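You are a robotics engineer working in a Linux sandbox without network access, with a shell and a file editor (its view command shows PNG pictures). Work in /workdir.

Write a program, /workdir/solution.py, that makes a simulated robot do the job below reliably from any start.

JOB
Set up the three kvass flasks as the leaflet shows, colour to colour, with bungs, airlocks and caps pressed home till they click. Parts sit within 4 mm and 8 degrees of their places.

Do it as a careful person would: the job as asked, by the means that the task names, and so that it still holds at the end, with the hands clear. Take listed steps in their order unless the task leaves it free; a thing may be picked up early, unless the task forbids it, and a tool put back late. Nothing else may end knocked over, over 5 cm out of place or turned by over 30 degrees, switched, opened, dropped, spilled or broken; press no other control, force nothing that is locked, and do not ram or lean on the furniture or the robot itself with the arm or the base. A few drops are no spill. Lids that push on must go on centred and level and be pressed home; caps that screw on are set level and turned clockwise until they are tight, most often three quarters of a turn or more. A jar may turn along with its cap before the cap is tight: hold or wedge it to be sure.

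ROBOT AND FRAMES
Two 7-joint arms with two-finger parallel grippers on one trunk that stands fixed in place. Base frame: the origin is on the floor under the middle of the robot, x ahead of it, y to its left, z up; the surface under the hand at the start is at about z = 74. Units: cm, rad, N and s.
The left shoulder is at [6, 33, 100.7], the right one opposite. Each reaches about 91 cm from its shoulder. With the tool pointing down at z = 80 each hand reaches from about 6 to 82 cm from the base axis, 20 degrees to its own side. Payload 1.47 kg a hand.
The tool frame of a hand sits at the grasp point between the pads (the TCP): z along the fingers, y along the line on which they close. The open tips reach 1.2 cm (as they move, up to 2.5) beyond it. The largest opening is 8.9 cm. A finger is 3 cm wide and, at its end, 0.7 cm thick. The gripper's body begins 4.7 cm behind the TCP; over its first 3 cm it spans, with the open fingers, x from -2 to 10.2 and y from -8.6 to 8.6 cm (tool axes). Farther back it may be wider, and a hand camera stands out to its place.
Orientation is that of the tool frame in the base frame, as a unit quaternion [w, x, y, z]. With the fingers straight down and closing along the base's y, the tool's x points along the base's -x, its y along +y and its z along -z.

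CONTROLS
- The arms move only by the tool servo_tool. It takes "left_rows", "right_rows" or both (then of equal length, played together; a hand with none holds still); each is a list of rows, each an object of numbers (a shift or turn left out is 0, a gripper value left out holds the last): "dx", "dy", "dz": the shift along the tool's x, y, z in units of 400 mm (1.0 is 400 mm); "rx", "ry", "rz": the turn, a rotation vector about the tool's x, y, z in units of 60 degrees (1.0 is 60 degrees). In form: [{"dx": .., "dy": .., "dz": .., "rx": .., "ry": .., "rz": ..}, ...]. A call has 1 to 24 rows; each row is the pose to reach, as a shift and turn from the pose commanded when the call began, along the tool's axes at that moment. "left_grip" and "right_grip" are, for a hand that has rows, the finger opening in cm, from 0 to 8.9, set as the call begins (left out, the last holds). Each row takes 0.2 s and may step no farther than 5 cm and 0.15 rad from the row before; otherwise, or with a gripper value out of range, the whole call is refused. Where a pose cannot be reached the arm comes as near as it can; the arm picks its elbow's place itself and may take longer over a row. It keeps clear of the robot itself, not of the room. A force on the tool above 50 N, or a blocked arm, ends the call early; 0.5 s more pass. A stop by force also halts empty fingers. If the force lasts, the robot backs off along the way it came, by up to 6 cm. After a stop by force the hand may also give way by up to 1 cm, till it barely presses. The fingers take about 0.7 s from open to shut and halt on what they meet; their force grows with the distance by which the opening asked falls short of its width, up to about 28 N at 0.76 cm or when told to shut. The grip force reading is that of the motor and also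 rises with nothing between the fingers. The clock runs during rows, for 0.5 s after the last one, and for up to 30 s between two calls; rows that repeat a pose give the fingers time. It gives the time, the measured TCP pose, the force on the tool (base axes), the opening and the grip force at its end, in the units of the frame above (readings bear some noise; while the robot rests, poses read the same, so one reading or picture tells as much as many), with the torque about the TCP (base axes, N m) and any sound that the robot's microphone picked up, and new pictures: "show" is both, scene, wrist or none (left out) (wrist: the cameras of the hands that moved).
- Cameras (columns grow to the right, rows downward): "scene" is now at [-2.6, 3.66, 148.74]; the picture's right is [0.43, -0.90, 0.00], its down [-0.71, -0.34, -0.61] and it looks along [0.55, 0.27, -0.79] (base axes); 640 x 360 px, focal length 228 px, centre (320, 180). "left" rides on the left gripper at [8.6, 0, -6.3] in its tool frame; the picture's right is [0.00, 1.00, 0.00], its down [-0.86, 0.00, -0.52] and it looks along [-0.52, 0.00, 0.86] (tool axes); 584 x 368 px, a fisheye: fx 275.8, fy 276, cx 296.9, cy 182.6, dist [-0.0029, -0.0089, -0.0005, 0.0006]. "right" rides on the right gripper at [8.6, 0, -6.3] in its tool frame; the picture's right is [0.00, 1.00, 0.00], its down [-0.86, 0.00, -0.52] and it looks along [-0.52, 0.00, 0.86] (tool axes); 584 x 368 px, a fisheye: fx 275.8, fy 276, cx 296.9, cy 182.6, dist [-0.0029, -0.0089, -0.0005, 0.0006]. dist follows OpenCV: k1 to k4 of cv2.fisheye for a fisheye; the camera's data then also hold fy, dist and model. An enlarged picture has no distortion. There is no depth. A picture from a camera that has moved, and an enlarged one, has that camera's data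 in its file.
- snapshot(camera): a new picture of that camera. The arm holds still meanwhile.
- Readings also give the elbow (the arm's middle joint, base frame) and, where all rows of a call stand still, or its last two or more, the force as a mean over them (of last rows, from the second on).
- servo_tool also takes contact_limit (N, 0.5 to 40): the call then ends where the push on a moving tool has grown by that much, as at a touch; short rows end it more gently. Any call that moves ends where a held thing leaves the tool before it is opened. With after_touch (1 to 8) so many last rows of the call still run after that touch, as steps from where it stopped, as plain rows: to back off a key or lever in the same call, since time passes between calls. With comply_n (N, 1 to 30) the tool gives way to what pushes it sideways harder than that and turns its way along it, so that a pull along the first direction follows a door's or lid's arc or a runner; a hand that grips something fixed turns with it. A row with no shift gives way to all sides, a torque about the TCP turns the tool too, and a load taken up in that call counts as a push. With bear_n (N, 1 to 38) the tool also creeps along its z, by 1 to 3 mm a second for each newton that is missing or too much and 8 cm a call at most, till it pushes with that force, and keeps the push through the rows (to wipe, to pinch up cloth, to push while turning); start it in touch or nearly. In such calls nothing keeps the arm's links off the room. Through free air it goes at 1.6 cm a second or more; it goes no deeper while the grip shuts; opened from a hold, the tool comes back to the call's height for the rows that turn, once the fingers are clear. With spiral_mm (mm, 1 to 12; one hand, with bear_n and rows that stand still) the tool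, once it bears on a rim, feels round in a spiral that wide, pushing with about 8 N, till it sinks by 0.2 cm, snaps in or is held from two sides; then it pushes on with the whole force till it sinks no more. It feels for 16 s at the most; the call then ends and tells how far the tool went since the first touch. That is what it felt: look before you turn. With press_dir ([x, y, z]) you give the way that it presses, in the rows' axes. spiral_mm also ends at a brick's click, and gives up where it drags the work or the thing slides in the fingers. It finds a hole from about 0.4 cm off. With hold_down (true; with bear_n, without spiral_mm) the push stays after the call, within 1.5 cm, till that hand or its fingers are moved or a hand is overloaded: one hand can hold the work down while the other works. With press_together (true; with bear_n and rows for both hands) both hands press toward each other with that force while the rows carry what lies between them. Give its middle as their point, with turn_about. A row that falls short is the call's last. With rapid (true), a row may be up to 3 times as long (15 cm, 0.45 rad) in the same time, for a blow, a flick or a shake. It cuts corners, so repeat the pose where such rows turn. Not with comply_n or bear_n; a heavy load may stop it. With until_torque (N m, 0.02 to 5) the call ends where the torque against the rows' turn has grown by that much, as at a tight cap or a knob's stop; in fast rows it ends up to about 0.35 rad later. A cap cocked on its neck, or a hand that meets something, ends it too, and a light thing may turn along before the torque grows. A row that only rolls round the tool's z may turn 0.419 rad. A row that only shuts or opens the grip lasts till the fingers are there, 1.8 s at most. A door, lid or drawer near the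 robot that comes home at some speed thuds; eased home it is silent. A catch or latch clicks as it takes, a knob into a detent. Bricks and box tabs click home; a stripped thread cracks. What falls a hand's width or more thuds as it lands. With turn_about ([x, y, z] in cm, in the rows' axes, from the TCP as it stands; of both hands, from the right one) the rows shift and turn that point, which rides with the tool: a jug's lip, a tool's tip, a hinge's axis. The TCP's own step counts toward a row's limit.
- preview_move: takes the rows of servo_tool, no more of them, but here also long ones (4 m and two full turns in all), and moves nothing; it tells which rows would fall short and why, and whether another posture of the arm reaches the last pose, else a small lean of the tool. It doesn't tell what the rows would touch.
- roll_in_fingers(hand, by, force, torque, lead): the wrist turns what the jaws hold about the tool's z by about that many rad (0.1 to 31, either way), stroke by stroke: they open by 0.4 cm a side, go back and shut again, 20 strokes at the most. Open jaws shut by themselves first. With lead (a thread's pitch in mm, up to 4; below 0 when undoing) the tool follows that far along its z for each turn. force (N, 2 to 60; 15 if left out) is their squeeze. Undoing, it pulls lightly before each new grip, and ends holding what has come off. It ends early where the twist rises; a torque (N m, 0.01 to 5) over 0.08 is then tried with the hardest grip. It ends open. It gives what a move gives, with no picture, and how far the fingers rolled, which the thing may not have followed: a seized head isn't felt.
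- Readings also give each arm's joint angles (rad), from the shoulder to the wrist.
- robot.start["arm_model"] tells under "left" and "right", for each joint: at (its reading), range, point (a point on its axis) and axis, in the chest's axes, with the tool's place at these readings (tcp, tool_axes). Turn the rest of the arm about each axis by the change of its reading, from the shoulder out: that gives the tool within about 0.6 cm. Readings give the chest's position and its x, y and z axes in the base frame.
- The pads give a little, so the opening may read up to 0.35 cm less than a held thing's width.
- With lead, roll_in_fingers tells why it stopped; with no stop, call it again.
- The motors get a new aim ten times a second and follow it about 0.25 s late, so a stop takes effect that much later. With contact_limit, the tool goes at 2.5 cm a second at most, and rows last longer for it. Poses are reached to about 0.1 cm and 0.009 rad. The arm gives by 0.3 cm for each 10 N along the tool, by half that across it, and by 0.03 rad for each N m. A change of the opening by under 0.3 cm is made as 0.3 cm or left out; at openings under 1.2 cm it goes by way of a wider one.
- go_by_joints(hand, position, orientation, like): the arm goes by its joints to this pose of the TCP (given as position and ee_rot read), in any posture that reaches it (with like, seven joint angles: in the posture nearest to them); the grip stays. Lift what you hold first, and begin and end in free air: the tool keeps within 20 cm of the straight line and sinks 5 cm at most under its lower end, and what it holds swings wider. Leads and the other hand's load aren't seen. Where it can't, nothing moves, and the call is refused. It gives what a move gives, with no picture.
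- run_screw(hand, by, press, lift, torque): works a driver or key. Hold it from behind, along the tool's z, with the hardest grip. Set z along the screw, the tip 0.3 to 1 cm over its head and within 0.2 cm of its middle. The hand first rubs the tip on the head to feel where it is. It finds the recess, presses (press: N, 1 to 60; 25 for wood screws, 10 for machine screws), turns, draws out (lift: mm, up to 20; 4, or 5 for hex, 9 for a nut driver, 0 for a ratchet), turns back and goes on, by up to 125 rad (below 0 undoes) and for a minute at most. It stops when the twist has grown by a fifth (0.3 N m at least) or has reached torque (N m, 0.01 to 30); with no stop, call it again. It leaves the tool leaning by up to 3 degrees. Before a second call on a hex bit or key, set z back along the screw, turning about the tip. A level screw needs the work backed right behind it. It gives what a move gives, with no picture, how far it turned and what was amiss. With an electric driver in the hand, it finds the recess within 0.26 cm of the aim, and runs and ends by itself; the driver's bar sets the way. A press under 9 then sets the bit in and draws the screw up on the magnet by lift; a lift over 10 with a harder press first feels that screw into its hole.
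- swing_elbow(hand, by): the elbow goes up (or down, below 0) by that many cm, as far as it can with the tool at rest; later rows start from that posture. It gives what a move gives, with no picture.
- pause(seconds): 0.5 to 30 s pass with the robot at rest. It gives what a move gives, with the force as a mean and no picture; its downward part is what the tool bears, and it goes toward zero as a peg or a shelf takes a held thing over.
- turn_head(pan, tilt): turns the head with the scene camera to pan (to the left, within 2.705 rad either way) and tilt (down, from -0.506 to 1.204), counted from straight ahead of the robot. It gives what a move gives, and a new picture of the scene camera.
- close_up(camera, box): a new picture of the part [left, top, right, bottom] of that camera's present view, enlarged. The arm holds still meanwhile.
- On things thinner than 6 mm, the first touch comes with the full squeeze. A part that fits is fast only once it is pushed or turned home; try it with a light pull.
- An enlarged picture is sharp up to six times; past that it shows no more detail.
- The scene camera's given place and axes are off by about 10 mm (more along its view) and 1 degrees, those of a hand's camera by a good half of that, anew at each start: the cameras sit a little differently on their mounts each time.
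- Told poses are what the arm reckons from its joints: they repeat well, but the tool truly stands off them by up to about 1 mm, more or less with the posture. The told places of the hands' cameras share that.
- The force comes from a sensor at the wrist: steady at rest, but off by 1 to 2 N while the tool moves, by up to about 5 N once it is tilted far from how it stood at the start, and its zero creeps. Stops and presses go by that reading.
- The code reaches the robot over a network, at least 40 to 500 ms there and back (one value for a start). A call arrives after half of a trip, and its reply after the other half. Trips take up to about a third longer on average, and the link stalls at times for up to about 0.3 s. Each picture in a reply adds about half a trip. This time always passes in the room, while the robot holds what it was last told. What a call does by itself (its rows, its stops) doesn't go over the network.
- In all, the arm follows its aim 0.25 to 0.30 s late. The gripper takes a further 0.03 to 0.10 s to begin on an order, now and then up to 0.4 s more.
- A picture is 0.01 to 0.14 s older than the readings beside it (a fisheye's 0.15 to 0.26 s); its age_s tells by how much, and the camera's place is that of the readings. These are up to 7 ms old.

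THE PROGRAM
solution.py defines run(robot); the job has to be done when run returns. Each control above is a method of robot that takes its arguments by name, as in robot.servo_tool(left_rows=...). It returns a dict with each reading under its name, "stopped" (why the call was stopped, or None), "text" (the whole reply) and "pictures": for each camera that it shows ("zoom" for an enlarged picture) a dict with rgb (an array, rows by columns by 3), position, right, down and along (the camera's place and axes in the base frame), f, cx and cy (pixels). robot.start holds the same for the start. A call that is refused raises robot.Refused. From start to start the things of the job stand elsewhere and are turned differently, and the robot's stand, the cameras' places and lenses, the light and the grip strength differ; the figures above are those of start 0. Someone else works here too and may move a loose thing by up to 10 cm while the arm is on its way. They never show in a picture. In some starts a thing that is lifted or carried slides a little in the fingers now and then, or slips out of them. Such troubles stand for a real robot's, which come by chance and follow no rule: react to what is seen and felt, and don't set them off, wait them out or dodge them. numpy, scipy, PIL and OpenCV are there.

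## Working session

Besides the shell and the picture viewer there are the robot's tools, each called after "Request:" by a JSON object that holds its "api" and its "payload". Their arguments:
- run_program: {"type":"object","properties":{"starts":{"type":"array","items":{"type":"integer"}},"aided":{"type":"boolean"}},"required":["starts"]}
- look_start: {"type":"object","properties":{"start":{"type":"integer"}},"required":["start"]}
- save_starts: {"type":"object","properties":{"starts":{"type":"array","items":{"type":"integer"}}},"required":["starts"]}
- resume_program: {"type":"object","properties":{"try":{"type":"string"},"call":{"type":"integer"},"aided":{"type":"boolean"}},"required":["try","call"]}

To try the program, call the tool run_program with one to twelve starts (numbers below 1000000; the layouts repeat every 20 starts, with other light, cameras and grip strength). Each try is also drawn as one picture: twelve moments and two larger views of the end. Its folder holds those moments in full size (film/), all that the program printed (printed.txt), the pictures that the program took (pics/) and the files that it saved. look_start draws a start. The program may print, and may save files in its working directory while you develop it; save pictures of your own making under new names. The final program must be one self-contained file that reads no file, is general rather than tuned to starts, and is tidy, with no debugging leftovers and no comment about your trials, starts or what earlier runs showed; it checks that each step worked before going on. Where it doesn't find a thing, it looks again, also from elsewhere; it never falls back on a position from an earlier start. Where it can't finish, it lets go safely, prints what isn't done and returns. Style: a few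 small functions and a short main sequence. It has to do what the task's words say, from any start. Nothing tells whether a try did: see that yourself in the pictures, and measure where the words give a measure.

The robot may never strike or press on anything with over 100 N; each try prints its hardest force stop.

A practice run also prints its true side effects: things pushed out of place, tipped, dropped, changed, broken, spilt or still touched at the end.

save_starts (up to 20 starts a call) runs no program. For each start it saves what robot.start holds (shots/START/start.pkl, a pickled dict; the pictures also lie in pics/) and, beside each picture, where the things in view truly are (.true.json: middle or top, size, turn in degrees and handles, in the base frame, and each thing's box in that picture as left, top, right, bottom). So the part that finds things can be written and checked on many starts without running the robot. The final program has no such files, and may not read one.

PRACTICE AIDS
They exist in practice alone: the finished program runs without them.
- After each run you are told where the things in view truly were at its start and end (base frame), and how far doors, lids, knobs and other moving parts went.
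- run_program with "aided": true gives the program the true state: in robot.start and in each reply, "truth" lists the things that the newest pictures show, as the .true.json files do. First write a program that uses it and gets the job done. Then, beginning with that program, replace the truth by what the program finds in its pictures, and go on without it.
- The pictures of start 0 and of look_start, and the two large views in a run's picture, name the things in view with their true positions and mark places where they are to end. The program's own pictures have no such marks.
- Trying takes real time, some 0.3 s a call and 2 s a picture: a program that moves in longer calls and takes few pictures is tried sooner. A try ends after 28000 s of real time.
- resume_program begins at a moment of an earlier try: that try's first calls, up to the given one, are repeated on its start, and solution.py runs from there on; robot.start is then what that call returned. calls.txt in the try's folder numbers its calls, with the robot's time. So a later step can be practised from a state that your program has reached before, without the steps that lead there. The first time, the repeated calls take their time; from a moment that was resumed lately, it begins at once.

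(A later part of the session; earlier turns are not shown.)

Request:
{"api": "run_program", "payload": {"starts": [37,40,41,42,43,44,45,46,47,48,49,50]}}

```text
start 37: the program ran to its end; ended at 1087 s after 596 calls; force stops 0; side effects: none; picture: runs/028_start37/film.png
truly, at the start (base frame, cm): flask stand middle [55.5, 3.0, 75.4], turned -90.0 degrees; red kvass flask middle [43.7, 36.8, 79.9], turned -6.0 degrees; float bell middle [67.4, 28.8, 75.7], turned -79.0 degrees; yellow kvass flask middle [67.3, 14.7, 79.9], turned -14.0 degrees; float bell middle [41.0, -3.4, 75.7], turned -179.0 degrees; blue kvass flask middle [39.7, 20.3, 79.9], turned 107.0 degrees; float bell middle [54.7, 23.9, 75.7], turned -167.0 degrees; red bung middle [48.5, -21.9, 75.2], turned -35.0 degrees; red airlock middle [48.6, -32.7, 75.8], turned -20.0 degrees; red dust cap middle [44.2, 9.7, 75.2], turned 22.0 degrees; yellow bung middle [39.7, -11.5, 75.2], turned 38.0 degrees; yellow airlock middle [67.2, 4.0, 75.8], turned -64.0 degrees; yellow dust cap middle [57.3, -33.6, 75.2], turned -161.0 degrees; blue bung middle [59.3, -25.7, 75.2], turned 39.0 degrees; blue airlock middle [66.8, -5.3, 75.8], turned 42.0 degrees; blue dust cap middle [55.9, -18.3, 75.2], turned 106.0 degrees
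truly, at the end (base frame, cm): flask stand middle [55.5, 3.0, 75.4], turned -90.0 degrees; red kvass flask middle [55.4, 11.8, 81.2], turned -35.0 degrees; float bell middle [55.6, -5.8, 92.4], turned -125.0 degrees; yellow kvass flask middle [55.6, 3.0, 81.2], turned -13.0 degrees; float bell middle [55.5, 3.0, 92.4], turned -167.0 degrees; blue kvass flask middle [55.6, -5.8, 81.2], turned 93.0 degrees; float bell middle [55.4, 11.8, 92.4], turned 177.0 degrees; red bung middle [55.4, 11.8, 87.1], turned 24.0 degrees; red airlock middle [55.4, 11.8, 89.9], turned -124.0 degrees; red dust cap middle [55.4, 11.8, 93.6], turned 23.0 degrees; yellow bung middle [55.6, 3.0, 87.1], turned 69.0 degrees; yellow airlock middle [55.6, 3.0, 89.9], turned -123.0 degrees; yellow dust cap middle [55.6, 3.0, 93.6], turned -86.0 degrees; blue bung middle [55.6, -5.8, 87.1], turned 55.0 degrees; blue airlock middle [55.6, -5.8, 89.9], turned -179.0 degrees; blue dust cap middle [55.6, -5.8, 93.6], turned 106.0 degrees
The red flask is set up.
The yellow flask is set up.
The blue flask is set up.

start 40: the program ran to its end; ended at 764 s after 547 calls; force stops 0; side effects: none; picture: runs/028_start40/film.png
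truly, at the start (base frame, cm): flask stand middle [45.1, 10.3, 75.4], turned -91.0 degrees; red kvass flask middle [30.6, 39.8, 79.9], turned 5.0 degrees; float bell middle [30.0, 4.3, 75.7], turned 96.0 degrees; yellow kvass flask middle [33.4, 26.0, 79.9], turned 164.0 degrees; float bell middle [28.4, -6.0, 75.7], turned 76.0 degrees; blue kvass flask middle [53.1, 38.6, 79.9], turned -135.0 degrees; float bell middle [32.0, 18.7, 75.7], turned 84.0 degrees; red bung middle [49.5, -22.8, 75.2], turned 33.0 degrees; red airlock middle [42.4, -16.0, 75.8], turned -76.0 degrees; red dust cap middle [35.3, -1.3, 75.2], turned 175.0 degrees; yellow bung middle [57.6, -27.2, 75.2], turned 118.0 degrees; yellow airlock middle [32.3, -13.7, 75.8], turned -102.0 degrees; yellow dust cap middle [33.2, -22.7, 75.2], turned -3.0 degrees; blue bung middle [51.2, -14.9, 75.2], turned 122.0 degrees; blue airlock middle [41.7, -24.2, 75.8], turned -19.0 degrees; blue dust cap middle [34.0, 13.6, 75.2], turned 6.0 degrees
truly, at the end (base frame, cm): flask stand middle [45.1, 10.3, 75.4], turned -91.0 degrees; red kvass flask middle [45.5, 19.0, 81.2], turned -39.0 degrees; float bell middle [45.4, 19.0, 92.4], turned 124.0 degrees; yellow kvass flask middle [45.3, 10.4, 81.2], turned 148.0 degrees; float bell middle [45.2, 10.4, 92.4], turned 104.0 degrees; blue kvass flask middle [45.0, 1.4, 81.2], turned -179.0 degrees; float bell middle [44.9, 1.4, 92.4], turned 10.0 degrees; red bung middle [45.5, 19.0, 87.1], turned -28.0 degrees; red airlock middle [45.5, 19.0, 89.9], turned -146.0 degrees; red dust cap middle [45.5, 19.0, 93.6], turned -152.0 degrees; yellow bung middle [45.3, 10.4, 87.1], turned 163.0 degrees; yellow airlock middle [45.3, 10.4, 89.9], turned 176.0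 degrees; yellow dust cap middle [45.3, 10.4, 93.6], turned 41.0 degrees; blue bung middle [45.0, 1.4, 87.1], turned 122.0 degrees; blue airlock middle [45.0, 1.4, 89.9], turned 154.0 degrees; blue dust cap middle [45.0, 1.4, 93.6], turned 7.0 degrees
The red flask is set up.
The yellow flask is set up.
The blue flask is set up.

start 41: the program ran to its end; ended at 843 s after 568 calls; force stops 0; side effects: none; picture: runs/028_start41/film.png
truly, at the start (base frame, cm): flask stand middle [52.0, 2.7, 75.4], turned -92.0 degrees; red kvass flask middle [45.0, 25.1, 79.9], turned -54.0 degrees; float bell middle [55.1, 22.2, 75.7], turned -117.0 degrees; yellow kvass flask middle [69.4, 30.7, 79.9], turned -52.0 degrees; float bell middle [42.2, 6.3, 75.7], turned -33.0 degrees; blue kvass flask middle [33.0, 30.3, 79.9], turned 100.0 degrees; float bell middle [64.4, -3.3, 75.7], turned 79.0 degrees; red bung middle [56.0, -18.3, 75.2], turned -114.0 degrees; red airlock middle [46.7, -17.9, 75.8], turned -145.0 degrees; red dust cap middle [40.2, -30.9, 75.2], turned 179.0 degrees; yellow bung middle [60.6, -33.5, 75.2], turned -81.0 degrees; yellow airlock middle [59.8, -25.8, 78.3], turned 137.0 degrees; yellow dust cap middle [39.9, 0.5, 75.2], turned 24.0 degrees; blue bung middle [52.6, -26.9, 75.2], turned 174.0 degrees; blue airlock middle [33.4, -11.8, 75.8], turned -95.0 degrees; blue dust cap middle [32.7, 2.7, 75.2], turned 4.0 degrees
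truly, at the end (base frame, cm): flask stand middle [52.0, 2.7, 75.4], turned -92.0 degrees; red kvass flask middle [52.5, 11.6, 81.2], turned -68.0 degrees; float bell middle [52.3, 2.8, 92.4], turned -118.0 degrees; yellow kvass flask middle [52.1, 2.8, 81.2], turned -81.0 degrees; float bell middle [52.4, 11.5, 92.4], turned -16.0 degrees; blue kvass flask middle [51.7, -6.0, 81.2], turned 70.0 degrees; float bell middle [51.8, -6.1, 92.4], turned 80.0 degrees; red bung middle [52.5, 11.6, 87.1], turned 156.0 degrees; red airlock middle [52.5, 11.6, 89.9], turned 162.0 degrees; red dust cap middle [52.5, 11.6, 93.6], turned -90.0 degrees; yellow bung middle [52.1, 2.8, 87.1], turned -50.0 degrees; yellow airlock middle [52.1, 2.8, 89.9], turned -178.0 degrees; yellow dust cap middle [52.1, 2.8, 93.6], turned 24.0 degrees; blue bung middle [51.7, -6.0, 87.1], turned 176.0 degrees; blue airlock middle [51.7, -6.0, 89.9], turned -150.0 degrees; blue dust cap middle [51.7, -6.0, 93.6], turned -27.0 degrees
The blue flask: it is gone from between the fingers.
The red flask is set up.
The yellow flask is set up.
The blue flask is set up.

start 42: the program ran to its end; ended at 812 s after 577 calls; force stops 0; side effects: none; picture: runs/028_start42/film.png
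truly, at the start (base frame, cm): flask stand middle [56.0, 14.6, 75.4], turned -87.0 degrees; red kvass flask middle [54.2, 35.7, 79.9], turned -84.0 degrees; float bell middle [56.2, 45.7, 75.7], turned 100.0 degrees; yellow kvass flask middle [71.9, 39.0, 79.9], turned 142.0 degrees; float bell middle [38.2, 28.0, 75.7], turned 101.0 degrees; blue kvass flask middle [43.4, 43.5, 79.9], turned -70.0 degrees; float bell middle [44.3, 32.2, 75.7], turned 34.0 degrees; red bung middle [37.9, -15.8, 75.2], turned -128.0 degrees; red airlock middle [44.4, 3.0, 75.8], turned -77.0 degrees; red dust cap middle [45.0, -19.1, 75.2], turned 60.0 degrees; yellow bung middle [68.6, 5.9, 75.2], turned -176.0 degrees; yellow airlock middle [53.4, -10.6, 75.8], turned -122.0 degrees; yellow dust cap middle [42.5, 20.4, 75.2], turned -125.0 degrees; blue bung middle [36.2, 3.3, 75.2], turned -154.0 degrees; blue airlock middle [53.5, -22.9, 75.8], turned -21.0 degrees; blue dust cap middle [41.4, 11.8, 75.2], turned -157.0 degrees
truly, at the end (base frame, cm): flask stand middle [56.0, 14.6, 75.4], turned -87.0 degrees; red kvass flask middle [55.5, 23.4, 81.2], turned -99.0 degrees; float bell middle [55.4, 23.4, 92.4], turned 73.0 degrees; yellow kvass flask middle [56.1, 14.5, 81.2], turned 112.0 degrees; float bell middle [56.5, 5.7, 92.4], turned 85.0 degrees; blue kvass flask middle [56.5, 5.8, 81.2], turned -115.0 degrees; float bell middle [56.0, 14.5, 92.4], turned 5.0 degrees; red bung middle [55.5, 23.4, 87.1], turned -82.0 degrees; red airlock middle [55.5, 23.4, 89.9], turned -134.0 degrees; red dust cap middle [55.5, 23.4, 93.6], turned 105.0 degrees; yellow bung middle [56.1, 14.5, 87.1], turned 93.0 degrees; yellow airlock middle [56.1, 14.5, 89.9], turned 154.0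 degrees; yellow dust cap middle [56.1, 14.5, 93.6], turned -124.0 degrees; blue bung middle [56.5, 5.8, 87.1], turned -139.0 degrees; blue airlock middle [56.5, 5.8, 89.9], turned -123.0 degrees; blue dust cap middle [56.5, 5.8, 93.6], turned -156.0 degrees
The yellow flask: it is gone from between the fingers.
The red flask is set up.
The yellow flask is set up.
The blue flask is set up.

start 43: the program ran to its end; ended at 1220 s after 786 calls; force stops 0; side effects: none; picture: runs/028_start43/film.png
truly, at the start (base frame, cm): flask stand middle [58.1, 10.5, 75.4], turned -85.0 degrees; red kvass flask middle [58.4, 32.4, 79.9], turned -128.0 degrees; float bell middle [43.0, 22.3, 75.7], turned 51.0 degrees; yellow kvass flask middle [73.1, 22.5, 79.9], turned 80.0 degrees; float bell middle [72.1, 36.8, 75.7], turned 167.0 degrees; blue kvass flask middle [47.0, 34.4, 79.9], turned -44.0 degrees; float bell middle [68.8, 12.3, 75.7], turned -6.0 degrees; red bung middle [41.8, -19.4, 75.2], turned 141.0 degrees; red airlock middle [50.0, -14.8, 75.8], turned -110.0 degrees; red dust cap middle [49.4, -22.7, 75.2], turned 33.0 degrees; yellow bung middle [65.6, -13.9, 75.2], turned -81.0 degrees; yellow airlock middle [57.4, -26.1, 75.8], turned -3.0 degrees; yellow dust cap middle [46.9, 1.2, 75.2], turned 151.0 degrees; blue bung middle [42.1, -12.3, 75.2], turned -176.0 degrees; blue airlock middle [58.3, -11.8, 75.8], turned -35.0 degrees; blue dust cap middle [71.4, 2.2, 75.2], turned 106.0 degrees
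truly, at the end (base frame, cm): flask stand middle [58.2, 10.5, 75.4], turned -85.0 degrees; red kvass flask middle [57.5, 19.3, 81.2], turned -66.0 degrees; float bell middle [57.5, 19.4, 92.4], turned 48.0 degrees; yellow kvass flask middle [58.3, 10.4, 81.2], turned 95.0 degrees; float bell middle [58.2, 10.5, 92.4], turned 145.0 degrees; blue kvass flask middle [59.0, 1.8, 81.2], turned -74.0 degrees; float bell middle [59.1, 1.7, 92.4], turned -22.0 degrees; red bung middle [57.5, 19.3, 87.1], turned 140.0 degrees; red airlock middle [57.5, 19.3, 89.9], turned 167.0 degrees; red dust cap middle [57.5, 19.3, 93.6], turned 108.0 degrees; yellow bung middle [58.3, 10.4, 87.1], turned -73.0 degrees; yellow airlock middle [58.3, 10.4, 89.9], turned -122.0 degrees; yellow dust cap middle [58.3, 10.4, 93.6], turned 166.0 degrees; blue bung middle [59.0, 1.8, 87.1], turned -148.0 degrees; blue airlock middle [59.0, 1.8, 89.9], turned -135.0 degrees; blue dust cap middle [59.0, 1.8, 93.6], turned 121.0 degrees
The red flask: it slipped out of the fingers.
The red flask: it is gone from between the fingers.
The red flask: it is gone from between the fingers.
The red flask: it is gone from between the fingers.
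The red flask: it is gone from between the fingers.
The yellow bung: it is gone from between the fingers.
The red flask is set up.
The yellow flask is set up.
The blue flask is set up.

start 44: the program ran to its end; ended at 868 s after 571 calls; force stops 0; side effects: none; picture: runs/028_start44/film.png
truly, at the start (base frame, cm): flask stand middle [45.5, 8.0, 75.4], turned -90.0 degrees; red kvass flask middle [33.2, 17.4, 79.9], turned 44.0 degrees; float bell middle [54.9, 9.4, 75.7], turned -22.0 degrees; yellow kvass flask middle [52.2, 35.7, 79.9], turned -42.0 degrees; float bell middle [60.9, 35.8, 75.7], turned -128.0 degrees; blue kvass flask middle [33.3, 39.0, 79.9], turned 179.0 degrees; float bell middle [54.8, 4.2, 75.7], turned -71.0 degrees; red bung middle [53.3, -27.5, 75.2], turned 160.0 degrees; red airlock middle [25.2, -16.7, 75.8], turned -112.0 degrees; red dust cap middle [41.8, -22.1, 75.2], turned 93.0 degrees; yellow bung middle [31.9, 5.5, 75.2], turned -59.0 degrees; yellow airlock middle [40.8, -14.0, 75.8], turned -14.0 degrees; yellow dust cap middle [32.0, -27.9, 75.2], turned 30.0 degrees; blue bung middle [50.2, -14.5, 75.2], turned 147.0 degrees; blue airlock middle [33.6, -5.7, 75.8], turned -180.0 degrees; blue dust cap middle [27.9, -5.7, 75.2], turned 92.0 degrees
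truly, at the end (base frame, cm): flask stand middle [45.5, 8.0, 75.4], turned -90.0 degrees; red kvass flask middle [45.6, 16.9, 81.2], turned 30.0 degrees; float bell middle [45.5, 7.8, 92.4], turned -111.0 degrees; yellow kvass flask middle [45.5, 7.9, 81.2], turned -71.0 degrees; float bell middle [45.7, 16.8, 92.4], turned -158.0 degrees; blue kvass flask middle [45.6, -0.8, 81.2], turned 135.0 degrees; float bell middle [45.6, -0.9, 92.4], turned 171.0 degrees; red bung middle [45.6, 16.9, 87.1], turned -123.0 degrees; red airlock middle [45.6, 16.9, 89.9], turned 175.0 degrees; red dust cap middle [45.6, 16.9, 93.6], turned 123.0 degrees; yellow bung middle [45.5, 7.9, 87.1], turned -59.0 degrees; yellow airlock middle [45.5, 7.9, 89.9], turned 165.0 degrees; yellow dust cap middle [45.5, 7.9, 93.6], turned 60.0 degrees; blue bung middle [45.6, -0.8, 87.1], turned 147.0 degrees; blue airlock middle [45.6, -0.8, 89.9], turned 165.0 degrees; blue dust cap middle [45.6, -0.8, 93.6], turned 107.0 degrees
The red flask: it is gone from between the fingers.
The red flask is set up.
The yellow flask is set up.
The blue flask is set up.

start 45: the program ran to its end; ended at 1006 s after 583 calls; force stops 0; side effects: none; picture: runs/028_start45/film.png
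truly, at the start (base frame, cm): flask stand middle [40.4, 6.1, 75.4], turned 80.0 degrees; red kvass flask middle [35.2, 46.7, 79.9], turned -130.0 degrees; float bell middle [43.0, 38.7, 75.7], turned -143.0 degrees; yellow kvass flask middle [55.3, 45.6, 79.9], turned 135.0 degrees; float bell middle [40.7, 34.1, 75.7], turned -24.0 degrees; blue kvass flask middle [28.6, 34.4, 79.9], turned -53.0 degrees; float bell middle [37.9, 25.7, 75.7], turned -34.0 degrees; red bung middle [21.2, -23.0, 75.2], turned 65.0 degrees; red airlock middle [54.6, -25.1, 75.8], turned -128.0 degrees; red dust cap middle [28.0, 18.9, 75.2], turned 104.0 degrees; yellow bung middle [25.0, 11.8, 75.2], turned -24.0 degrees; yellow airlock middle [45.1, -20.1, 75.8], turned -38.0 degrees; yellow dust cap middle [23.8, -3.9, 75.2], turned -60.0 degrees; blue bung middle [36.0, -14.6, 75.2], turned -75.0 degrees; blue airlock middle [32.8, -21.6, 75.8], turned -73.0 degrees; blue dust cap middle [26.5, 3.7, 75.2], turned -36.0 degrees
truly, at the end (base frame, cm): flask stand middle [40.5, 6.1, 75.4], turned 80.0 degrees; red kvass flask middle [38.9, -2.6, 81.2], turned 169.0 degrees; float bell middle [41.8, 14.9, 92.4], turned -170.0 degrees; yellow kvass flask middle [40.5, 6.2, 81.2], turned 76.0 degrees; float bell middle [40.5, 6.1, 92.4], turned -69.0 degrees; blue kvass flask middle [41.9, 14.9, 81.2], turned -53.0 degrees; float bell middle [38.9, -2.5, 92.4], turned -80.0 degrees; red bung middle [38.9, -2.6, 87.1], turned 95.0 degrees; red airlock middle [38.9, -2.6, 89.9], turned -176.0 degrees; red dust cap middle [38.9, -2.6, 93.6], turned 74.0 degrees; yellow bung middle [40.5, 6.2, 87.1], turned -25.0 degrees; yellow airlock middle [40.5, 6.2, 89.9], turned 154.0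 degrees; yellow dust cap middle [40.5, 6.2, 93.6], turned -60.0 degrees; blue bung middle [41.9, 14.9, 87.1], turned -45.0 degrees; blue airlock middle [41.9, 14.9, 89.9], turned 177.0 degrees; blue dust cap middle [41.9, 14.9, 93.6], turned -21.0 degrees
The yellow bung: it is gone from between the fingers.
The red flask is set up.
The yellow flask is set up.
The blue flask is set up.

start 46: the program ran to its end; ended at 1026 s after 598 calls; force stops 0; side effects: none; picture: runs/028_start46/film.png
truly, at the start (base frame, cm): flask stand middle [45.0, 13.8, 75.4], turned -87.0 degrees; red kvass flask middle [30.1, 9.2, 79.9], turned -67.0 degrees; float bell middle [45.2, 41.2, 75.7], turned -83.0 degrees; yellow kvass flask middle [31.2, 26.1, 79.9], turned -153.0 degrees; float bell middle [63.0, 34.2, 75.7], turned 126.0 degrees; blue kvass flask middle [37.5, 42.3, 79.9], turned -156.0 degrees; float bell middle [60.6, 27.5, 75.7], turned -153.0 degrees; red bung middle [56.6, 12.8, 75.2], turned 96.0 degrees; red airlock middle [67.8, -23.7, 75.8], turned -89.0 degrees; red dust cap middle [26.8, 0.1, 75.2], turned 30.0 degrees; yellow bung middle [28.9, -12.4, 75.2], turned -92.0 degrees; yellow airlock middle [41.5, -13.2, 75.8], turned -76.0 degrees; yellow dust cap middle [38.1, -19.8, 75.2], turned -175.0 degrees; blue bung middle [46.9, -22.8, 75.2], turned 36.0 degrees; blue airlock middle [50.8, -14.5, 75.8], turned -15.0 degrees; blue dust cap middle [34.7, -3.4, 75.2], turned -119.0 degrees
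truly, at the end (base frame, cm): flask stand middle [45.0, 13.8, 75.4], turned -87.0 degrees; red kvass flask middle [44.7, 22.7, 81.2], turned -37.0 degrees; float bell middle [45.5, 5.0, 92.4], turned -130.0 degrees; yellow kvass flask middle [45.2, 13.8, 81.2], turned -170.0 degrees; float bell middle [44.6, 22.7, 92.4], turned 112.0 degrees; blue kvass flask middle [45.5, 5.1, 81.2], turned 135.0 degrees; float bell middle [45.2, 13.8, 92.4], turned -168.0 degrees; red bung middle [44.7, 22.7, 87.1], turned 97.0 degrees; red airlock middle [44.7, 22.7, 89.9], turned 154.0 degrees; red dust cap middle [44.7, 22.7, 93.6], turned 76.0 degrees; yellow bung middle [45.2, 13.8, 87.1], turned -47.0 degrees; yellow airlock middle [45.2, 13.8, 89.9], turned 168.0 degrees; yellow dust cap middle [45.2, 13.8, 93.6], turned -146.0 degrees; blue bung middle [45.5, 5.1, 87.1], turned 66.0 degrees; blue airlock middle [45.5, 5.1, 89.9], turned 150.0 degrees; blue dust cap middle [45.5, 5.1, 93.6], turned -104.0 degrees
The yellow flask: it is gone from between the fingers.
The red flask is set up.
The yellow flask is set up.
The blue flask is set up.

start 47: the program ran to its end; ended at 960 s after 665 calls; force stops 0; side effects: none; picture: runs/028_start47/film.png
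truly, at the start (base frame, cm): flask stand middle [50.8, 7.0, 75.4], turned -86.0 degrees; red kvass flask middle [50.8, 29.4, 79.9], turned 118.0 degrees; float bell middle [46.8, -11.4, 75.7], turned 42.0 degrees; yellow kvass flask middle [62.3, 28.1, 79.9], turned -169.0 degrees; float bell middle [55.6, -10.6, 75.7], turned -38.0 degrees; blue kvass flask middle [40.0, 33.8, 79.9], turned 72.0 degrees; float bell middle [34.7, 9.7, 75.7], turned 178.0 degrees; red bung middle [39.6, -22.3, 75.2], turned 153.0 degrees; red airlock middle [29.8, -12.1, 75.8], turned -174.0 degrees; red dust cap middle [39.6, -9.2, 75.2], turned 1.0 degrees; yellow bung middle [64.0, -27.3, 75.2], turned -13.0 degrees; yellow airlock middle [39.5, 22.4, 75.8], turned 153.0 degrees; yellow dust cap middle [32.5, -25.8, 75.2], turned -33.0 degrees; blue bung middle [61.6, 3.2, 75.2], turned 119.0 degrees; blue airlock middle [48.1, -25.3, 75.8], turned -82.0 degrees; blue dust cap middle [36.8, -15.3, 75.2], turned 3.0 degrees
truly, at the end (base frame, cm): flask stand middle [50.9, 7.0, 75.4], turned -86.0 degrees; red kvass flask middle [50.4, 15.8, 81.2], turned 57.0 degrees; float bell middle [51.0, 7.0, 92.4], turned 62.0 degrees; yellow kvass flask middle [51.0, 7.1, 81.2], turned 175.0 degrees; float bell middle [51.6, -1.8, 92.4], turned -68.0 degrees; blue kvass flask middle [51.6, -1.8, 81.2], turned 31.0 degrees; float bell middle [50.3, 15.7, 92.4], turned -168.0 degrees; red bung middle [50.4, 15.8, 87.1], turned -179.0 degrees; red airlock middle [50.4, 15.8, 89.9], turned 176.0 degrees; red dust cap middle [50.4, 15.8, 93.6], turned 31.0 degrees; yellow bung middle [51.0, 7.1, 87.1], turned 16.0 degrees; yellow airlock middle [51.0, 7.1, 89.9], turned -169.0 degrees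; yellow dust cap middle [51.0, 7.1, 93.6], turned 12.0 degrees; blue bung middle [51.6, -1.8, 87.1], turned 59.0 degrees; blue airlock middle [51.6, -1.8, 89.9], turned 176.0 degrees; blue dust cap middle [51.6, -1.8, 93.6], turned 17.0 degrees
The red flask: it slipped out of the fingers.
The red flask: there is no way to take it to its place.
The red flask: there is no way to take it to its place.
The red flask: there is no way to take it to its place.
The red flask: there is no way to take it to its place.
The red flask is set up.
The yellow flask is set up.
The blue flask is set up.

start 48: the program ran to its end; ended at 1169 s after 613 calls; force stops 0; side effects: none; picture: runs/028_start48/film.png
truly, at the start (base frame, cm): flask stand middle [60.4, 7.4, 75.4], turned -90.0 degrees; red kvass flask middle [67.9, 37.7, 79.9], turned 153.0 degrees; float bell middle [63.5, 27.9, 75.7], turned -93.0 degrees; yellow kvass flask middle [71.8, 24.0, 79.9], turned -85.0 degrees; float bell middle [43.4, 10.7, 75.7], turned 79.0 degrees; blue kvass flask middle [44.9, 19.1, 79.9], turned -90.0 degrees; float bell middle [73.0, 6.5, 75.7], turned 66.0 degrees; red bung middle [45.2, -1.2, 75.2], turned 2.0 degrees; red airlock middle [47.2, -20.3, 75.8], turned -95.0 degrees; red dust cap middle [58.9, -28.2, 75.2], turned 97.0 degrees; yellow bung middle [41.5, -8.6, 75.2], turned 171.0 degrees; yellow airlock middle [48.7, -27.4, 75.8], turned -66.0 degrees; yellow dust cap middle [57.6, -12.4, 75.2], turned -115.0 degrees; blue bung middle [48.0, -12.9, 75.2], turned 127.0 degrees; blue airlock middle [50.6, 7.3, 75.8], turned -177.0 degrees; blue dust cap middle [47.6, -34.2, 75.2], turned -116.0 degrees
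truly, at the end (base frame, cm): flask stand middle [60.4, 7.5, 75.4], turned -90.0 degrees; red kvass flask middle [60.4, 16.3, 81.2], turned 152.0 degrees; float bell middle [60.5, 7.4, 92.4], turned -91.0 degrees; yellow kvass flask middle [60.5, 7.4, 81.2], turned -86.0 degrees; float bell middle [60.4, 16.2, 92.4], turned 93.0 degrees; blue kvass flask middle [60.6, -1.2, 81.2], turned -121.0 degrees; float bell middle [60.5, -1.1, 92.4], turned 18.0 degrees; red bung middle [60.4, 16.3, 87.1], turned 34.0 degrees; red airlock middle [60.4, 16.3, 89.9], turned -179.0 degrees; red dust cap middle [60.4, 16.3, 93.6], turned 22.0 degrees; yellow bung middle [60.5, 7.4, 87.1], turned -159.0 degrees; yellow airlock middle [60.5, 7.4, 89.9], turned 168.0 degrees; yellow dust cap middle [60.5, 7.4, 93.6], turned -70.0 degrees; blue bung middle [60.6, -1.2, 87.1], turned 110.0 degrees; blue airlock middle [60.6, -1.2, 89.9], turned 177.0 degrees; blue dust cap middle [60.6, -1.2, 93.6], turned -57.0 degrees
The red flask: it is gone from between the fingers.
The red flask is set up.
The yellow flask is set up.
The blue flask is set up.

start 49: the program ran to its end; ended at 925 s after 623 calls; force stops 0; side effects: none; picture: runs/028_start49/film.png
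truly, at the start (base frame, cm): flask stand middle [54.5, 0.2, 75.4], turned -87.0 degrees; red kvass flask middle [51.9, 33.6, 79.9], turned -167.0 degrees; float bell middle [62.0, 18.1, 75.7], turned 164.0 degrees; yellow kvass flask middle [76.3, 23.3, 79.9], turned -126.0 degrees; float bell middle [45.1, 7.5, 75.7], turned -42.0 degrees; blue kvass flask middle [50.0, 20.6, 79.9], turned -114.0 degrees; float bell middle [66.6, 10.3, 75.7], turned -90.0 degrees; red bung middle [52.1, -34.7, 75.2], turned 39.0 degrees; red airlock middle [74.0, -37.9, 75.8], turned -81.0 degrees; red dust cap middle [48.1, -24.1, 75.2], turned -110.0 degrees; yellow bung middle [41.9, -13.7, 75.2], turned 171.0 degrees; yellow airlock middle [60.0, -28.8, 75.8], turned -140.0 degrees; yellow dust cap middle [56.4, -18.5, 75.2], turned 7.0 degrees; blue bung middle [61.0, -37.8, 75.2], turned -151.0 degrees; blue airlock middle [67.7, -7.3, 75.8], turned -128.0 degrees; blue dust cap middle [37.3, 13.5, 75.2], turned -66.0 degrees
truly, at the end (base frame, cm): flask stand middle [54.5, 0.2, 75.4], turned -87.0 degrees; red kvass flask middle [54.0, 8.9, 81.2], turned 163.0 degrees; float bell middle [54.4, 0.2, 92.4], turned 105.0 degrees; yellow kvass flask middle [54.5, 0.2, 81.2], turned -126.0 degrees; float bell middle [53.9, 8.8, 92.4], turned -41.0 degrees; blue kvass flask middle [55.0, -8.5, 81.2], turned -175.0 degrees; float bell middle [55.0, -8.6, 92.4], turned -62.0 degrees; red bung middle [54.0, 8.9, 87.1], turned 113.0 degrees; red airlock middle [54.0, 8.9, 89.9], turned -123.0 degrees; red dust cap middle [54.0, 8.9, 93.6], turned -170.0 degrees; yellow bung middle [54.5, 0.2, 87.1], turned -174.0 degrees; yellow airlock middle [54.5, 0.2, 89.9], turned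 152.0 degrees; yellow dust cap middle [54.5, 0.2, 93.6], turned 111.0 degrees; blue bung middle [55.0, -8.5, 87.1], turned -120.0 degrees; blue airlock middle [55.0, -8.5, 89.9], turned 133.0 degrees; blue dust cap middle [55.0, -8.5, 93.6], turned -95.0 degrees
The red flask is set up.
The yellow flask is set up.
The blue flask is set up.

start 50: the program ran to its end; ended at 942 s after 619 calls; force stops 0; side effects: none; picture: runs/028_start50/film.png
truly, at the start (base frame, cm): flask stand middle [63.1, 11.5, 75.4], turned -92.0 degrees; red kvass flask middle [46.4, 23.3, 79.9], turned 80.0 degrees; float bell middle [72.6, 10.5, 75.7], turned 122.0 degrees; yellow kvass flask middle [67.9, 35.1, 79.9], turned 162.0 degrees; float bell middle [64.4, -9.6, 75.7], turned -145.0 degrees; blue kvass flask middle [50.8, 39.7, 79.9], turned 12.0 degrees; float bell middle [74.6, 17.6, 75.7], turned -21.0 degrees; red bung middle [61.1, -15.4, 75.2], turned 118.0 degrees; red airlock middle [70.1, -23.9, 75.8], turned 39.0 degrees; red dust cap middle [51.0, 2.3, 75.2], turned 168.0 degrees; yellow bung middle [43.6, 1.9, 75.2], turned 122.0 degrees; yellow airlock middle [49.8, 11.6, 75.8], turned -112.0 degrees; yellow dust cap middle [85.9, -21.0, 75.2], turned 54.0 degrees; blue bung middle [52.3, -4.8, 75.2], turned -33.0 degrees; blue airlock middle [50.3, -21.6, 75.8], turned -75.0 degrees; blue dust cap middle [49.8, -13.4, 75.2], turned 20.0 degrees
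truly, at the end (base frame, cm): flask stand middle [63.2, 11.5, 75.4], turned -92.0 degrees; red kvass flask middle [63.6, 20.3, 81.2], turned 80.0 degrees; float bell middle [63.3, 11.4, 92.4], turned 106.0 degrees; yellow kvass flask middle [63.3, 11.5, 81.2], turned 131.0 degrees; float bell middle [63.1, 2.8, 92.4], turned 126.0 degrees; blue kvass flask middle [63.0, 2.7, 81.2], turned -48.0 degrees; float bell middle [63.6, 20.3, 92.4], turned -65.0 degrees; red bung middle [63.6, 20.3, 87.1], turned 178.0 degrees; red airlock middle [63.6, 20.3, 89.9], turned 179.0 degrees; red dust cap middle [63.6, 20.3, 93.6], turned -162.0 degrees; yellow bung middle [63.3, 11.5, 87.1], turned 137.0 degrees; yellow airlock middle [63.3, 11.5, 89.9], turned 176.0 degrees; yellow dust cap middle [63.3, 11.5, 93.6], turned 99.0 degrees; blue bung middle [63.0, 2.7, 87.1], turned -63.0 degrees; blue airlock middle [63.0, 2.7, 89.9], turned -145.0 degrees; blue dust cap middle [63.0, 2.7, 93.6], turned 65.0 degrees
The white bell: it is gone from between the fingers.
The white bell: it is gone from between the fingers.
The red flask is set up.
The yellow flask is set up.
The blue flask is set up.
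```

```bash
cd /workdir && python3 dev/sum.py 028 190 40
```

```text
===== 028_start37 1079.3
 110.7 choose None white bell [41.04 -3.3 75.78] [0. 0. 1.] 0.94; yellow airlock [67.11 4.1 75.88] [0.82 0.57 0. ] 0.62; red cap [44.25 9.84 75.28] [0. 0. 1.] 0.79; blue airlock [66.79 -5.35 75.88]
  #  543.4 yellow airlock left grasp [67.74 4.54 77.11] y215 p-15 put [40.2 19.43 77.11] y210 p-15 price 4.3 DETOUR
  #  677.6 blue airlock right grasp [65.72 -4.39 77.11] y-222 p-15 put [54.37 -5.71 91.41] y0 p75 price 5.5
 704.9 preview open_route ["right hand would fall short: row 8 (row 8: the arm would meet the robot's body; short by 0.0 cm and 0.541 rad; another posture of "]
 704.9 preview open_route ['right hand would fall short: row 9, 10 (row 9: joint 2, 7 at its end (1 is at the shoulder); short by 0.3 cm and 0.628 rad; anothe']
===== 028_start40  757.7
  87.0 choose None white bell [32.03 18.68 75.78] [0. 0. 1.] 0.90; white bell [30.04 4.3 75.78] [0. 0. 1.] 0.90; blue cap [33.94 13.55 75.28] [0. 0. 1.] 0.84; red cap [35.35 -1.3 75.28] [0. 0. 1.] 
  #  362.9 red airlock left grasp [ 40.22 -16.44 77.06] y194 p-45 put [44.5 18.2 92.26] y45 p45 price 1.2
 408.3 l {'bear_n': 8, 'spiral_mm': 4} [44.44 18.02 92.23] F [0.4, 0.0, 1.5] gap 3.52 ['the left tool went since the first touch: [0.01, 0.02, -1.83]', 'stopped in row 4 (left hand): it sank and be
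===== 028_start41  837.4
  90.9 choose None white bell [42.21 6.26 75.87] [0. 0. 1.] 0.96; white bell [64.36 -3.3 75.87] [0. 0. 1.] 0.88; white bell [55.1 22.14 75.87] [0. 0. 1.] 0.91; yellow cap [39.77 0.39 75.37] [0. 0. 
  #  175.9 blue flask left grasp [32.94 30.08 86.49] y60 p0 put [51.57 -6.09 87.79] y30 p0 price 0.0
 189.7 v26 pick: blue flask [32.83 30.24 80.07] tilt 0.0 tr 0.12 moved [-0.15 0.03 0. ]
 189.7 pick TROUBLE it is gone from between the fingers
  #  458.8 yellow airlock right grasp [ 59.56 -25.07 80.64] y-75 p33 put [51.24 2.83 92.2 ] y-30 p32 price 0.9
 487.7 measure_held v62 yellow airlock [52.27 2.6 97.66] tilt 3.0 tr 0.72 slid [-0.23 -0. 0.36] 3deg gap 3.59
  #  518.6 blue airlock left grasp [ 31.15 -11.59 77.15] y170 p-45 put [50.5 -6.6 92.35] y30 p45 price 1.0
 572.6 l {'bear_n': 8, 'spiral_mm': 4} [50.69 -6.6 92.26] F [-1.2, 0.6, 2.0] gap 3.59 ['the left tool went since the first touch: [0.32, 0.3, -2.02]', 'stopped in row 4 (left hand): it sank and bea
  #  622.6 white bell left grasp [55.1 22.14 78.47] y30 p0 put [51.92 2.87 95.17] y30 p0 price 0.1
 646.3 measure_held v80 white bell [ 51.75 2.76 101.06] tilt 5.9 tr 0.82 slid [ 0.11 -0.01 0.08] 6deg gap 2.03
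  #  667.5 white bell right grasp [64.36 -3.3 78.47] y-60 p0 put [51.43 -6.29 95.17] y-45 p0 price 0.9
 691.9 measure_held v86 white bell [ 51.54 -6.52 100.66] tilt 0.9 tr 0.76 slid [-0.2 0. 0.3] 1deg gap 2.07
===== 028_start42  806.0
  94.6 choose None blue cap [41.44 11.92 75.26] [0. 0. 1.] 0.77; yellow cap [42.51 20.39 75.26] [0. 0. 1.] 0.77; white bell [38.07 27.93 75.76] [0. 0. 1.] 0.87; white bell [44.25 32.27 75.76] [0. 0
  #  141.3 yellow flask left grasp [71.67 38.69 86.32] y60 p15 put [55.66 14.37 87.62] y45 p15 price 0.7
 152.2 v20 pick: yellow flask [71.58 38.78 79.96] tilt 0.0 tr 0.09 moved [-0.29 -0.15 0. ]
 152.2 pick TROUBLE it is gone from between the fingers
  #  447.2 yellow airlock right grasp [51.49 -9.45 77.04] y-212 p-45 put [54.79 14.85 92.24] y-15 p45 price 1.0
 470.2 preview open_route ['right hand would fall short: row 6, 7, 8 (row 6: the arm is stretched; short by 0.8 cm and 2.094 rad; another posture of the arm r']
 470.2 preview open_route ['right hand would fall short: row 6 (row 6: joint 7 at its end (1 is at the shoulder); short by 0.8 cm and 0.611 rad; another postu']
===== 028_start43 1212.9
  92.6 choose None white bell [68.66 12.33 75.56] [0. 0. 1.] 0.93; blue cap [71.54 2.23 75.06] [0. 0. 1.] 0.84; white bell [42.87 22.3 75.56] [0. 0. 1.] 0.95; yellow cap [46.9 1.3 75.06] [0. 0. 1.]
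  #   92.6 red flask left grasp [58.27 32.44 86.18] y75 p0 put [57.41 19.27 87.48] y60 p0 price 0.5 DETOUR
 122.7 l {} [58.01 28.05 94.61] F [0.0, -0.5, 0.2] gap 0.0 ['stopped in row 4 (left hand): the held thing left the tool']
 122.7 insert TROUBLE it slipped out of the fingers
  #  135.8 red flask left grasp [67.93 30.13 78.21] y167 p0 put [41.23 10.48 78.21] y180 p0 price 3.9 DETOUR
 167.8 pick TROUBLE it is gone from between the fingers
  #  186.2 red flask left grasp [68.6 30.11 78.21] y167 p0 put [41.87 10.33 78.21] y210 p0 price 4.5 DETOUR
 222.1 pick TROUBLE it is gone from between the fingers
  #  240.6 red flask left grasp [67.36 30.32 78.2 ] y166 p-8 put [40.52 10.48 78.2 ] y180 p-8 price 4.5 DETOUR
 277.3 pick TROUBLE it is gone from between the fingers
  #  297.0 red flask left grasp [67.46 30.24 78.1 ] y166 p-30 put [40.99 9.82 78.1 ] y210 p-30 price 4.6 DETOUR
 326.9 v32 <genexpr>: red flask [66.66 30.42 77.36] tilt 90.0 tr 0.28 moved [-0.06 -0.03 0. ]
 343.3 measure_held v34 red flask [41.97 10.32 82.12] tilt 92.7 tr 0.66 slid [-0.34 -0.07 0.06] 3deg gap 6.88
  #  350.2 yellow flask left grasp [72.69 22.29 86.13] y30 p15 put [57.89 10.22 87.43] y45 p15 price 0.7 DETOUR
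  #  388.8 blue flask left grasp [46.94 34.44 86.18] y75 p0 put [58.86 1.69 87.48] y45 p0 price 0.0 DETOUR
  #  426.9 red flask left grasp [41.67 10.21 78.13] y210 p25 put [57.8 19.93 80.52] y60 p-65 price 4.9 DETOUR
 443.1 pick TROUBLE it is gone from between the fingers
  #  464.1 red flask left grasp [42.01 10.46 77.96] y30 p-45 put [47.56 18.17 79.46] y30 p45 price 3.1 DETOUR
 492.0 v52 <genexpr>: red flask [40.23 9.34 77.36] tilt 90.0 tr 0.38 moved [-0.03 0.02 0. ]
  #  515.8 red flask left grasp [48.08 18.47 86.18] y45 p0 put [57.41 19.27 87.48] y60 p0 price 0.0 DETOUR
  #  607.5 yellow bung left grasp [ 64.94 -13.1 77.4 ] y120 p-30 put [58.69 11.27 89.3 ] y60 p-30 price 1.5
 619.4 v68 pick: yellow bung [ 65.29 -14.32 75.06] tilt 0.0 tr 0.09 moved [-0.28 -0.28 0. ]
 619.4 pick TROUBLE it is gone from between the fingers
  #  791.5 red airlock right grasp [ 48.11 -13.91 76.85] y-201 p-45 put [56.14 19.35 92.05] y0 p45 price 1.1
 814.5 preview open_route ['right hand would fall short: row 6, 7, 8, 9 (row 6: the arm is stretched; short by 1.1 cm and 1.606 rad; another posture of the ar']
 814.5 preview open_route ['right hand would fall short: row 5 (row 5: joint 7 at its end (1 is at the shoulder); short by 0.8 cm and 0.419 rad; another postu']
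  #  860.8 yellow airlock left grasp [ 57.57 -24.35 76.96] y86 p-30 put [57.41 9.52 91.61] y45 p60 price 2.5
 918.6 l {'bear_n': 8, 'spiral_mm': 4} [57.25 9.37 91.7 ] F [-2.1, 1.5, 8.7] gap 3.52 ['the left tool went since the first touch: [-0.09, -0.03, -0.02]']
===== 028_start44  861.6
  92.7 choose None white bell [54.95 9.5 75.77] [0. 0. 1.] 0.90; white bell [54.84 4.27 75.77] [0. 0. 1.] 0.91; red flask [33.24 17.42 79.97] [0. 0. 1.] 0.82; blue airlock [33.6 -5.57 75.87] [ 0. -
  #   92.7 red flask left grasp [33.24 17.42 86.38] y45 p0 put [45.55 16.83 87.68] y45 p0 price 0.5
 116.0 v14 pick: red flask [32.96 17.2 79.97] tilt 0.0 tr 0.10 moved [-0.16 -0.18 0. ]
 116.0 pick TROUBLE it is gone from between the fingers
===== 028_start45  996.8
 107.6 choose None white bell [37.97 25.69 75.73] [0. 0. 1.] 0.95; blue cap [26.48 3.74 75.23] [0. 0. 1.] 0.82; yellow bung [25. 11.8 75.23] [0. 0. 1.] 0.73; yellow cap [23.74 -3.86 75.23] [0. 0. 1
  #  322.8 yellow bung right grasp [25. 11.8 77.83] y0 p0 put [40.32 6.06 89.73] y-15 p0 price 0.5
 339.8 v38 pick: yellow bung [25.33 11.66 75.23] tilt 0.0 tr 0.08 moved [ 0.4 -0.1 0. ]
 339.8 pick TROUBLE it is gone from between the fingers
  #  575.9 yellow airlock right grasp [ 44.2 -21.22 77.06] y-128 p-15 put [39.18 6.38 91.36] y-15 p75 price 1.9
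 626.5 r {'bear_n': 8, 'spiral_mm': 4} [39.12 6.46 91.27] F [-0.1, 0.0, 1.7] gap 3.53 ['the right tool went since the first touch: [0.02, 0.03, -1.8]', 'stopped in row 4 (right hand): it sank and b
===== 028_start46 1018.9
 110.4 choose None red flask [30.13 9.17 79.83] [0. 0. 1.] 0.88; red bung [56.67 12.8 75.13] [0. 0. 1.] 0.62; white bell [60.56 27.61 75.63] [0. 0. 1.] 0.86; blue cap [34.66 -3.44 75.13] [0. 0. 1.]
  #  164.8 yellow flask left grasp [31.23 26.05 86.25] y60 p0 put [44.98 13.82 87.55] y45 p0 price 0.1
 178.5 v20 pick: yellow flask [31.26 25.75 79.83] tilt 0.0 tr 0.13 moved [ 0.06 -0.26 0. ]
 178.5 pick TROUBLE it is gone from between the fingers
===== 028_start47  953.8
  93.7 choose None white bell [34.61 9.57 75.52] [0. 0. 1.] 0.93; blue bung [61.76 3.23 75.02] [0. 0. 1.] 0.75; white bell [ 55.64 -10.6 75.52] [0. 0. 1.] 0.91; white bell [ 46.9 -11.28 75.52] [0. 
  #   93.7 red flask left grasp [50.79 29.23 86.14] y60 p0 put [50.31 15.79 87.44] y45 p0 price 0.5 DETOUR
 122.7 l {} [50.45 21.28 94.55] F [-0.5, 0.1, 0.0] gap 0.0 ['stopped in row 5 (left hand): the held thing left the tool']
 122.7 insert TROUBLE it slipped out of the fingers
 133.4 v15 <genexpr>: red flask [46.51 37.45 77.32] tilt 90.0 tr 0.39 moved [0.06 0.04 0. ]
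 133.4 v16 <genexpr>: red flask [47.74 35.47 77.32] tilt 90.0 tr 0.33 moved [-0.02 0.01 0. ]
 143.4 choose None yellow flask [62.3 27.88 79.72] [0. 0. 1.] 0.75; yellow airlock [39.58 22.29 75.62] [-0.45 -0.89 0. ] 0.66; blue flask [40.08 33.66 79.72] [0. 0. 1.] 0.75; white bell [ 46.9 -11.
 160.9 v19 <genexpr>: red flask [47.77 35.5 77.32] tilt 90.0 tr 0.30 moved [ 0.06 -0.04 0. ]
 171.5 choose None yellow flask [62.3 27.88 79.72] [0. 0. 1.] 0.75; blue flask [40.08 33.66 79.72] [0. 0. 1.] 0.75; red flask [46.43 37.33 77.32] [-0.54 0.84 0. ] 0.75; white bell [34.61 9.57 75.52
 187.0 v22 <genexpr>: red flask [47.71 35.46 77.32] tilt 90.0 tr 0.37 moved [-0.03 -0.02 0. ]
 197.3 choose None yellow flask [62.3 27.88 79.72] [0. 0. 1.] 0.75; blue flask [40.08 33.66 79.72] [0. 0. 1.] 0.75; red flask [46.48 37.39 77.32] [-0.54 0.84 0. ] 0.79; white bell [34.61 9.57 75.52
 213.7 v25 <genexpr>: red flask [47.66 35.53 77.32] tilt 90.0 tr 0.32 moved [ 0.02 -0. 0. ]
 224.6 choose None yellow flask [62.3 27.88 79.72] [0. 0. 1.] 0.75; blue flask [40.08 33.66 79.72] [0. 0. 1.] 0.75; red flask [46.45 37.39 77.32] [-0.54 0.84 0. ] 0.75; white bell [34.61 9.57 75.52
  #  224.6 yellow flask left grasp [62.3 27.88 86.14] y60 p0 put [50.9 6.97 87.44] y45 p0 price 0.5 DETOUR
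  #  258.9 blue flask left grasp [40.08 33.66 86.14] y75 p0 put [51.49 -1.85 87.44] y30 p0 price 0.0 DETOUR
 265.1 v32 look_again: blue flask [39.31 34.17 79.72] tilt 0.0 tr 0.22 moved [-0.77 0.51 0. ]
 265.1 v32 <genexpr>: red flask [47.64 35.49 77.32] tilt 90.0 tr 0.35 moved [0.01 0.03 0. ]
  #  294.8 red flask left grasp [46.5 37.12 77.92] y124 p-45 put [40.34 6.67 79.42] y30 p45 price 3.2 DETOUR
 319.2 v38 <genexpr>: red flask [46.4 37.49 77.32] tilt 90.0 tr 0.33 moved [-0.07 -0.03 0. ]
 319.2 v38 <genexpr>: red flask [47.7 35.58 77.32] tilt 90.0 tr 0.29 moved [ 0. -0. 0.]
 339.0 measure_held v40 red flask [41.19 7.11 84.63] tilt 2.5 tr 0.64 slid [-0.1 -0.01 0.3 ] 2deg gap 6.84
  #  346.0 red flask left grasp [40.86 6.97 86.14] y30 p0 put [50.31 15.79 87.44] y45 p0 price 0.0 DETOUR
  #  554.8 red airlock right grasp [ 29.95 -14.14 76.81] y-85 p-45 put [49.28 16.03 92.01] y-15 p45 price 2.5
 593.3 r {'bear_n': 8, 'spiral_mm': 4} [49.39 16.03 92.22] F [-1.0, 0.5, 0.7] gap 3.52 ['the right tool went since the first touch: [-0.1, -0.11, -1.85]', 'stopped in row 4 (right hand): it sank an
  #  726.9 white bell left grasp [34.61 9.57 78.12] y30 p0 put [50.51 15.88 94.82] y45 p0 price 0.5
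 748.3 measure_held v85 white bell [ 50.6 15.98 100.66] tilt 3.6 tr 0.85 slid [-0.12 0. 0.09] 4deg gap 2.04
  #  761.8 white bell left grasp [ 46.9 -11.28 78.12] y15 p0 put [50.98 7.22 94.82] y45 p0 price 0.1
 784.5 measure_held v91 white bell [ 51.07 7.32 100.68] tilt 5.3 tr 0.80 slid [-0.12 0. 0.07] 5deg gap 2.04
===== 028_start48 1159.7
 113.4 choose None white bell [72.93 6.59 75.72] [0. 0. 1.] 0.85; white bell [43.37 10.7 75.72] [0. 0. 1.] 0.91; yellow cap [ 57.61 -12.38 75.22] [0. 0. 1.] 0.80; white bell [63.44 27.96 75.72] [0.
  #  113.4 red flask left grasp [67.74 37.71 86.34] y75 p0 put [60.3 16.26 87.64] y60 p0 price 0.5
 140.2 v14 pick: red flask [68.07 37.56 79.92] tilt 0.0 tr 0.12 moved [ 0.23 -0.1 0. ]
 140.2 pick TROUBLE it is gone from between the fingers
  #  683.1 blue airlock left grasp [50.5 7.45 77.01] y101 p-45 put [44.29 -2.43 77.01] y90 p-45 price 4.6 DETOUR
===== 028_start49  918.8
  90.9 choose None white bell [66.53 10.38 75.77] [0. 0. 1.] 0.89; white bell [45.18 7.53 75.77] [0. 0. 1.] 0.92; yellow cap [ 56.47 -18.43 75.27] [0. 0. 1.] 0.80; white bell [61.99 18.2 75.77] [0.
  #  396.0 red airlock right grasp [ 74.71 -37.64 77.1 ] y-171 p-15 put [ 39.1 -16.22 77.1 ] y-210 p-15 price 3.8 DETOUR
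  #  509.3 yellow airlock right grasp [ 58.66 -27.08 77.06] y-229 p-45 put [53.24 0.5 92.26] y-15 p45 price 1.1
 532.4 preview open_route ['right hand would fall short: row 6, 7 (row 6: joint 7 at its end (1 is at the shoulder); short by 0.4 cm and 0.349 rad; another po']
 532.4 preview open_route ['right hand would fall short: row 5 (row 5: joint 7 at its end (1 is at the shoulder); short by 0.3 cm and 0.314 rad; another postu']
  #  573.9 blue airlock right grasp [68.81 -7.98 77.1 ] y-30 p0 put [ 39.65 -16.53 77.1 ] y-30 p0 price 4.4 DETOUR
===== 028_start50  933.5
  94.1 choose None white bell [72.54 10.64 75.64] [0. 0. 1.] 0.87; white bell [74.72 17.71 75.64] [0. 0. 1.] 0.87; red cap [51.01 2.4 75.14] [0. 0. 1.] 0.81; white bell [64.47 -9.57 75.64] [0. 0. 1
  #  213.6 red bung left grasp [ 60.31 -15.33 77.56] y0 p25 put [62.9 19.55 89.46] y60 p25 price 1.2
 239.9 measure_held v33 red bung [63.75 20.73 93.64] tilt 0.4 tr 0.73 slid [-0.39 -0.04 0.34] 0deg gap 3.25
  #  487.2 blue airlock left grasp [ 48.15 -22.22 76.93] y195 p-45 put [62.13 1.94 92.13] y45 p45 price 1.0
 539.3 l {'bear_n': 8, 'spiral_mm': 4} [62.34 1.87 92.34] F [-0.2, 0.3, 0.6] gap 3.56 ['the left tool went since the first touch: [-0.13, -0.08, -1.84]', 'stopped in row 4 (left hand): it sank and 
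  #  595.5 white bell left grasp [63.67 -9.57 78.06] y0 p25 put [62.57 10.98 94.76] y45 p25 price 1.1
 610.8 pick TROUBLE it is gone from between the fingers
  #  697.0 white bell right grasp [63.9 -9. 78.06] y-45 p25 put [62.25 2.83 94.76] y-15 p25 price 1.1
 713.4 pick TROUBLE it is gone from between the fingers
  #  832.5 yellow cap right grasp [ 84.95 -21.49 76.88] y-150 p-45 put [62.96 10.14 95.28] y-105 p-45 price 3.4
 865.3 v107 measure_stack: yellow airlock [63.31 11.47 89.84] tilt 0.0 tr 0.00 moved [0. 0. 0.]
```

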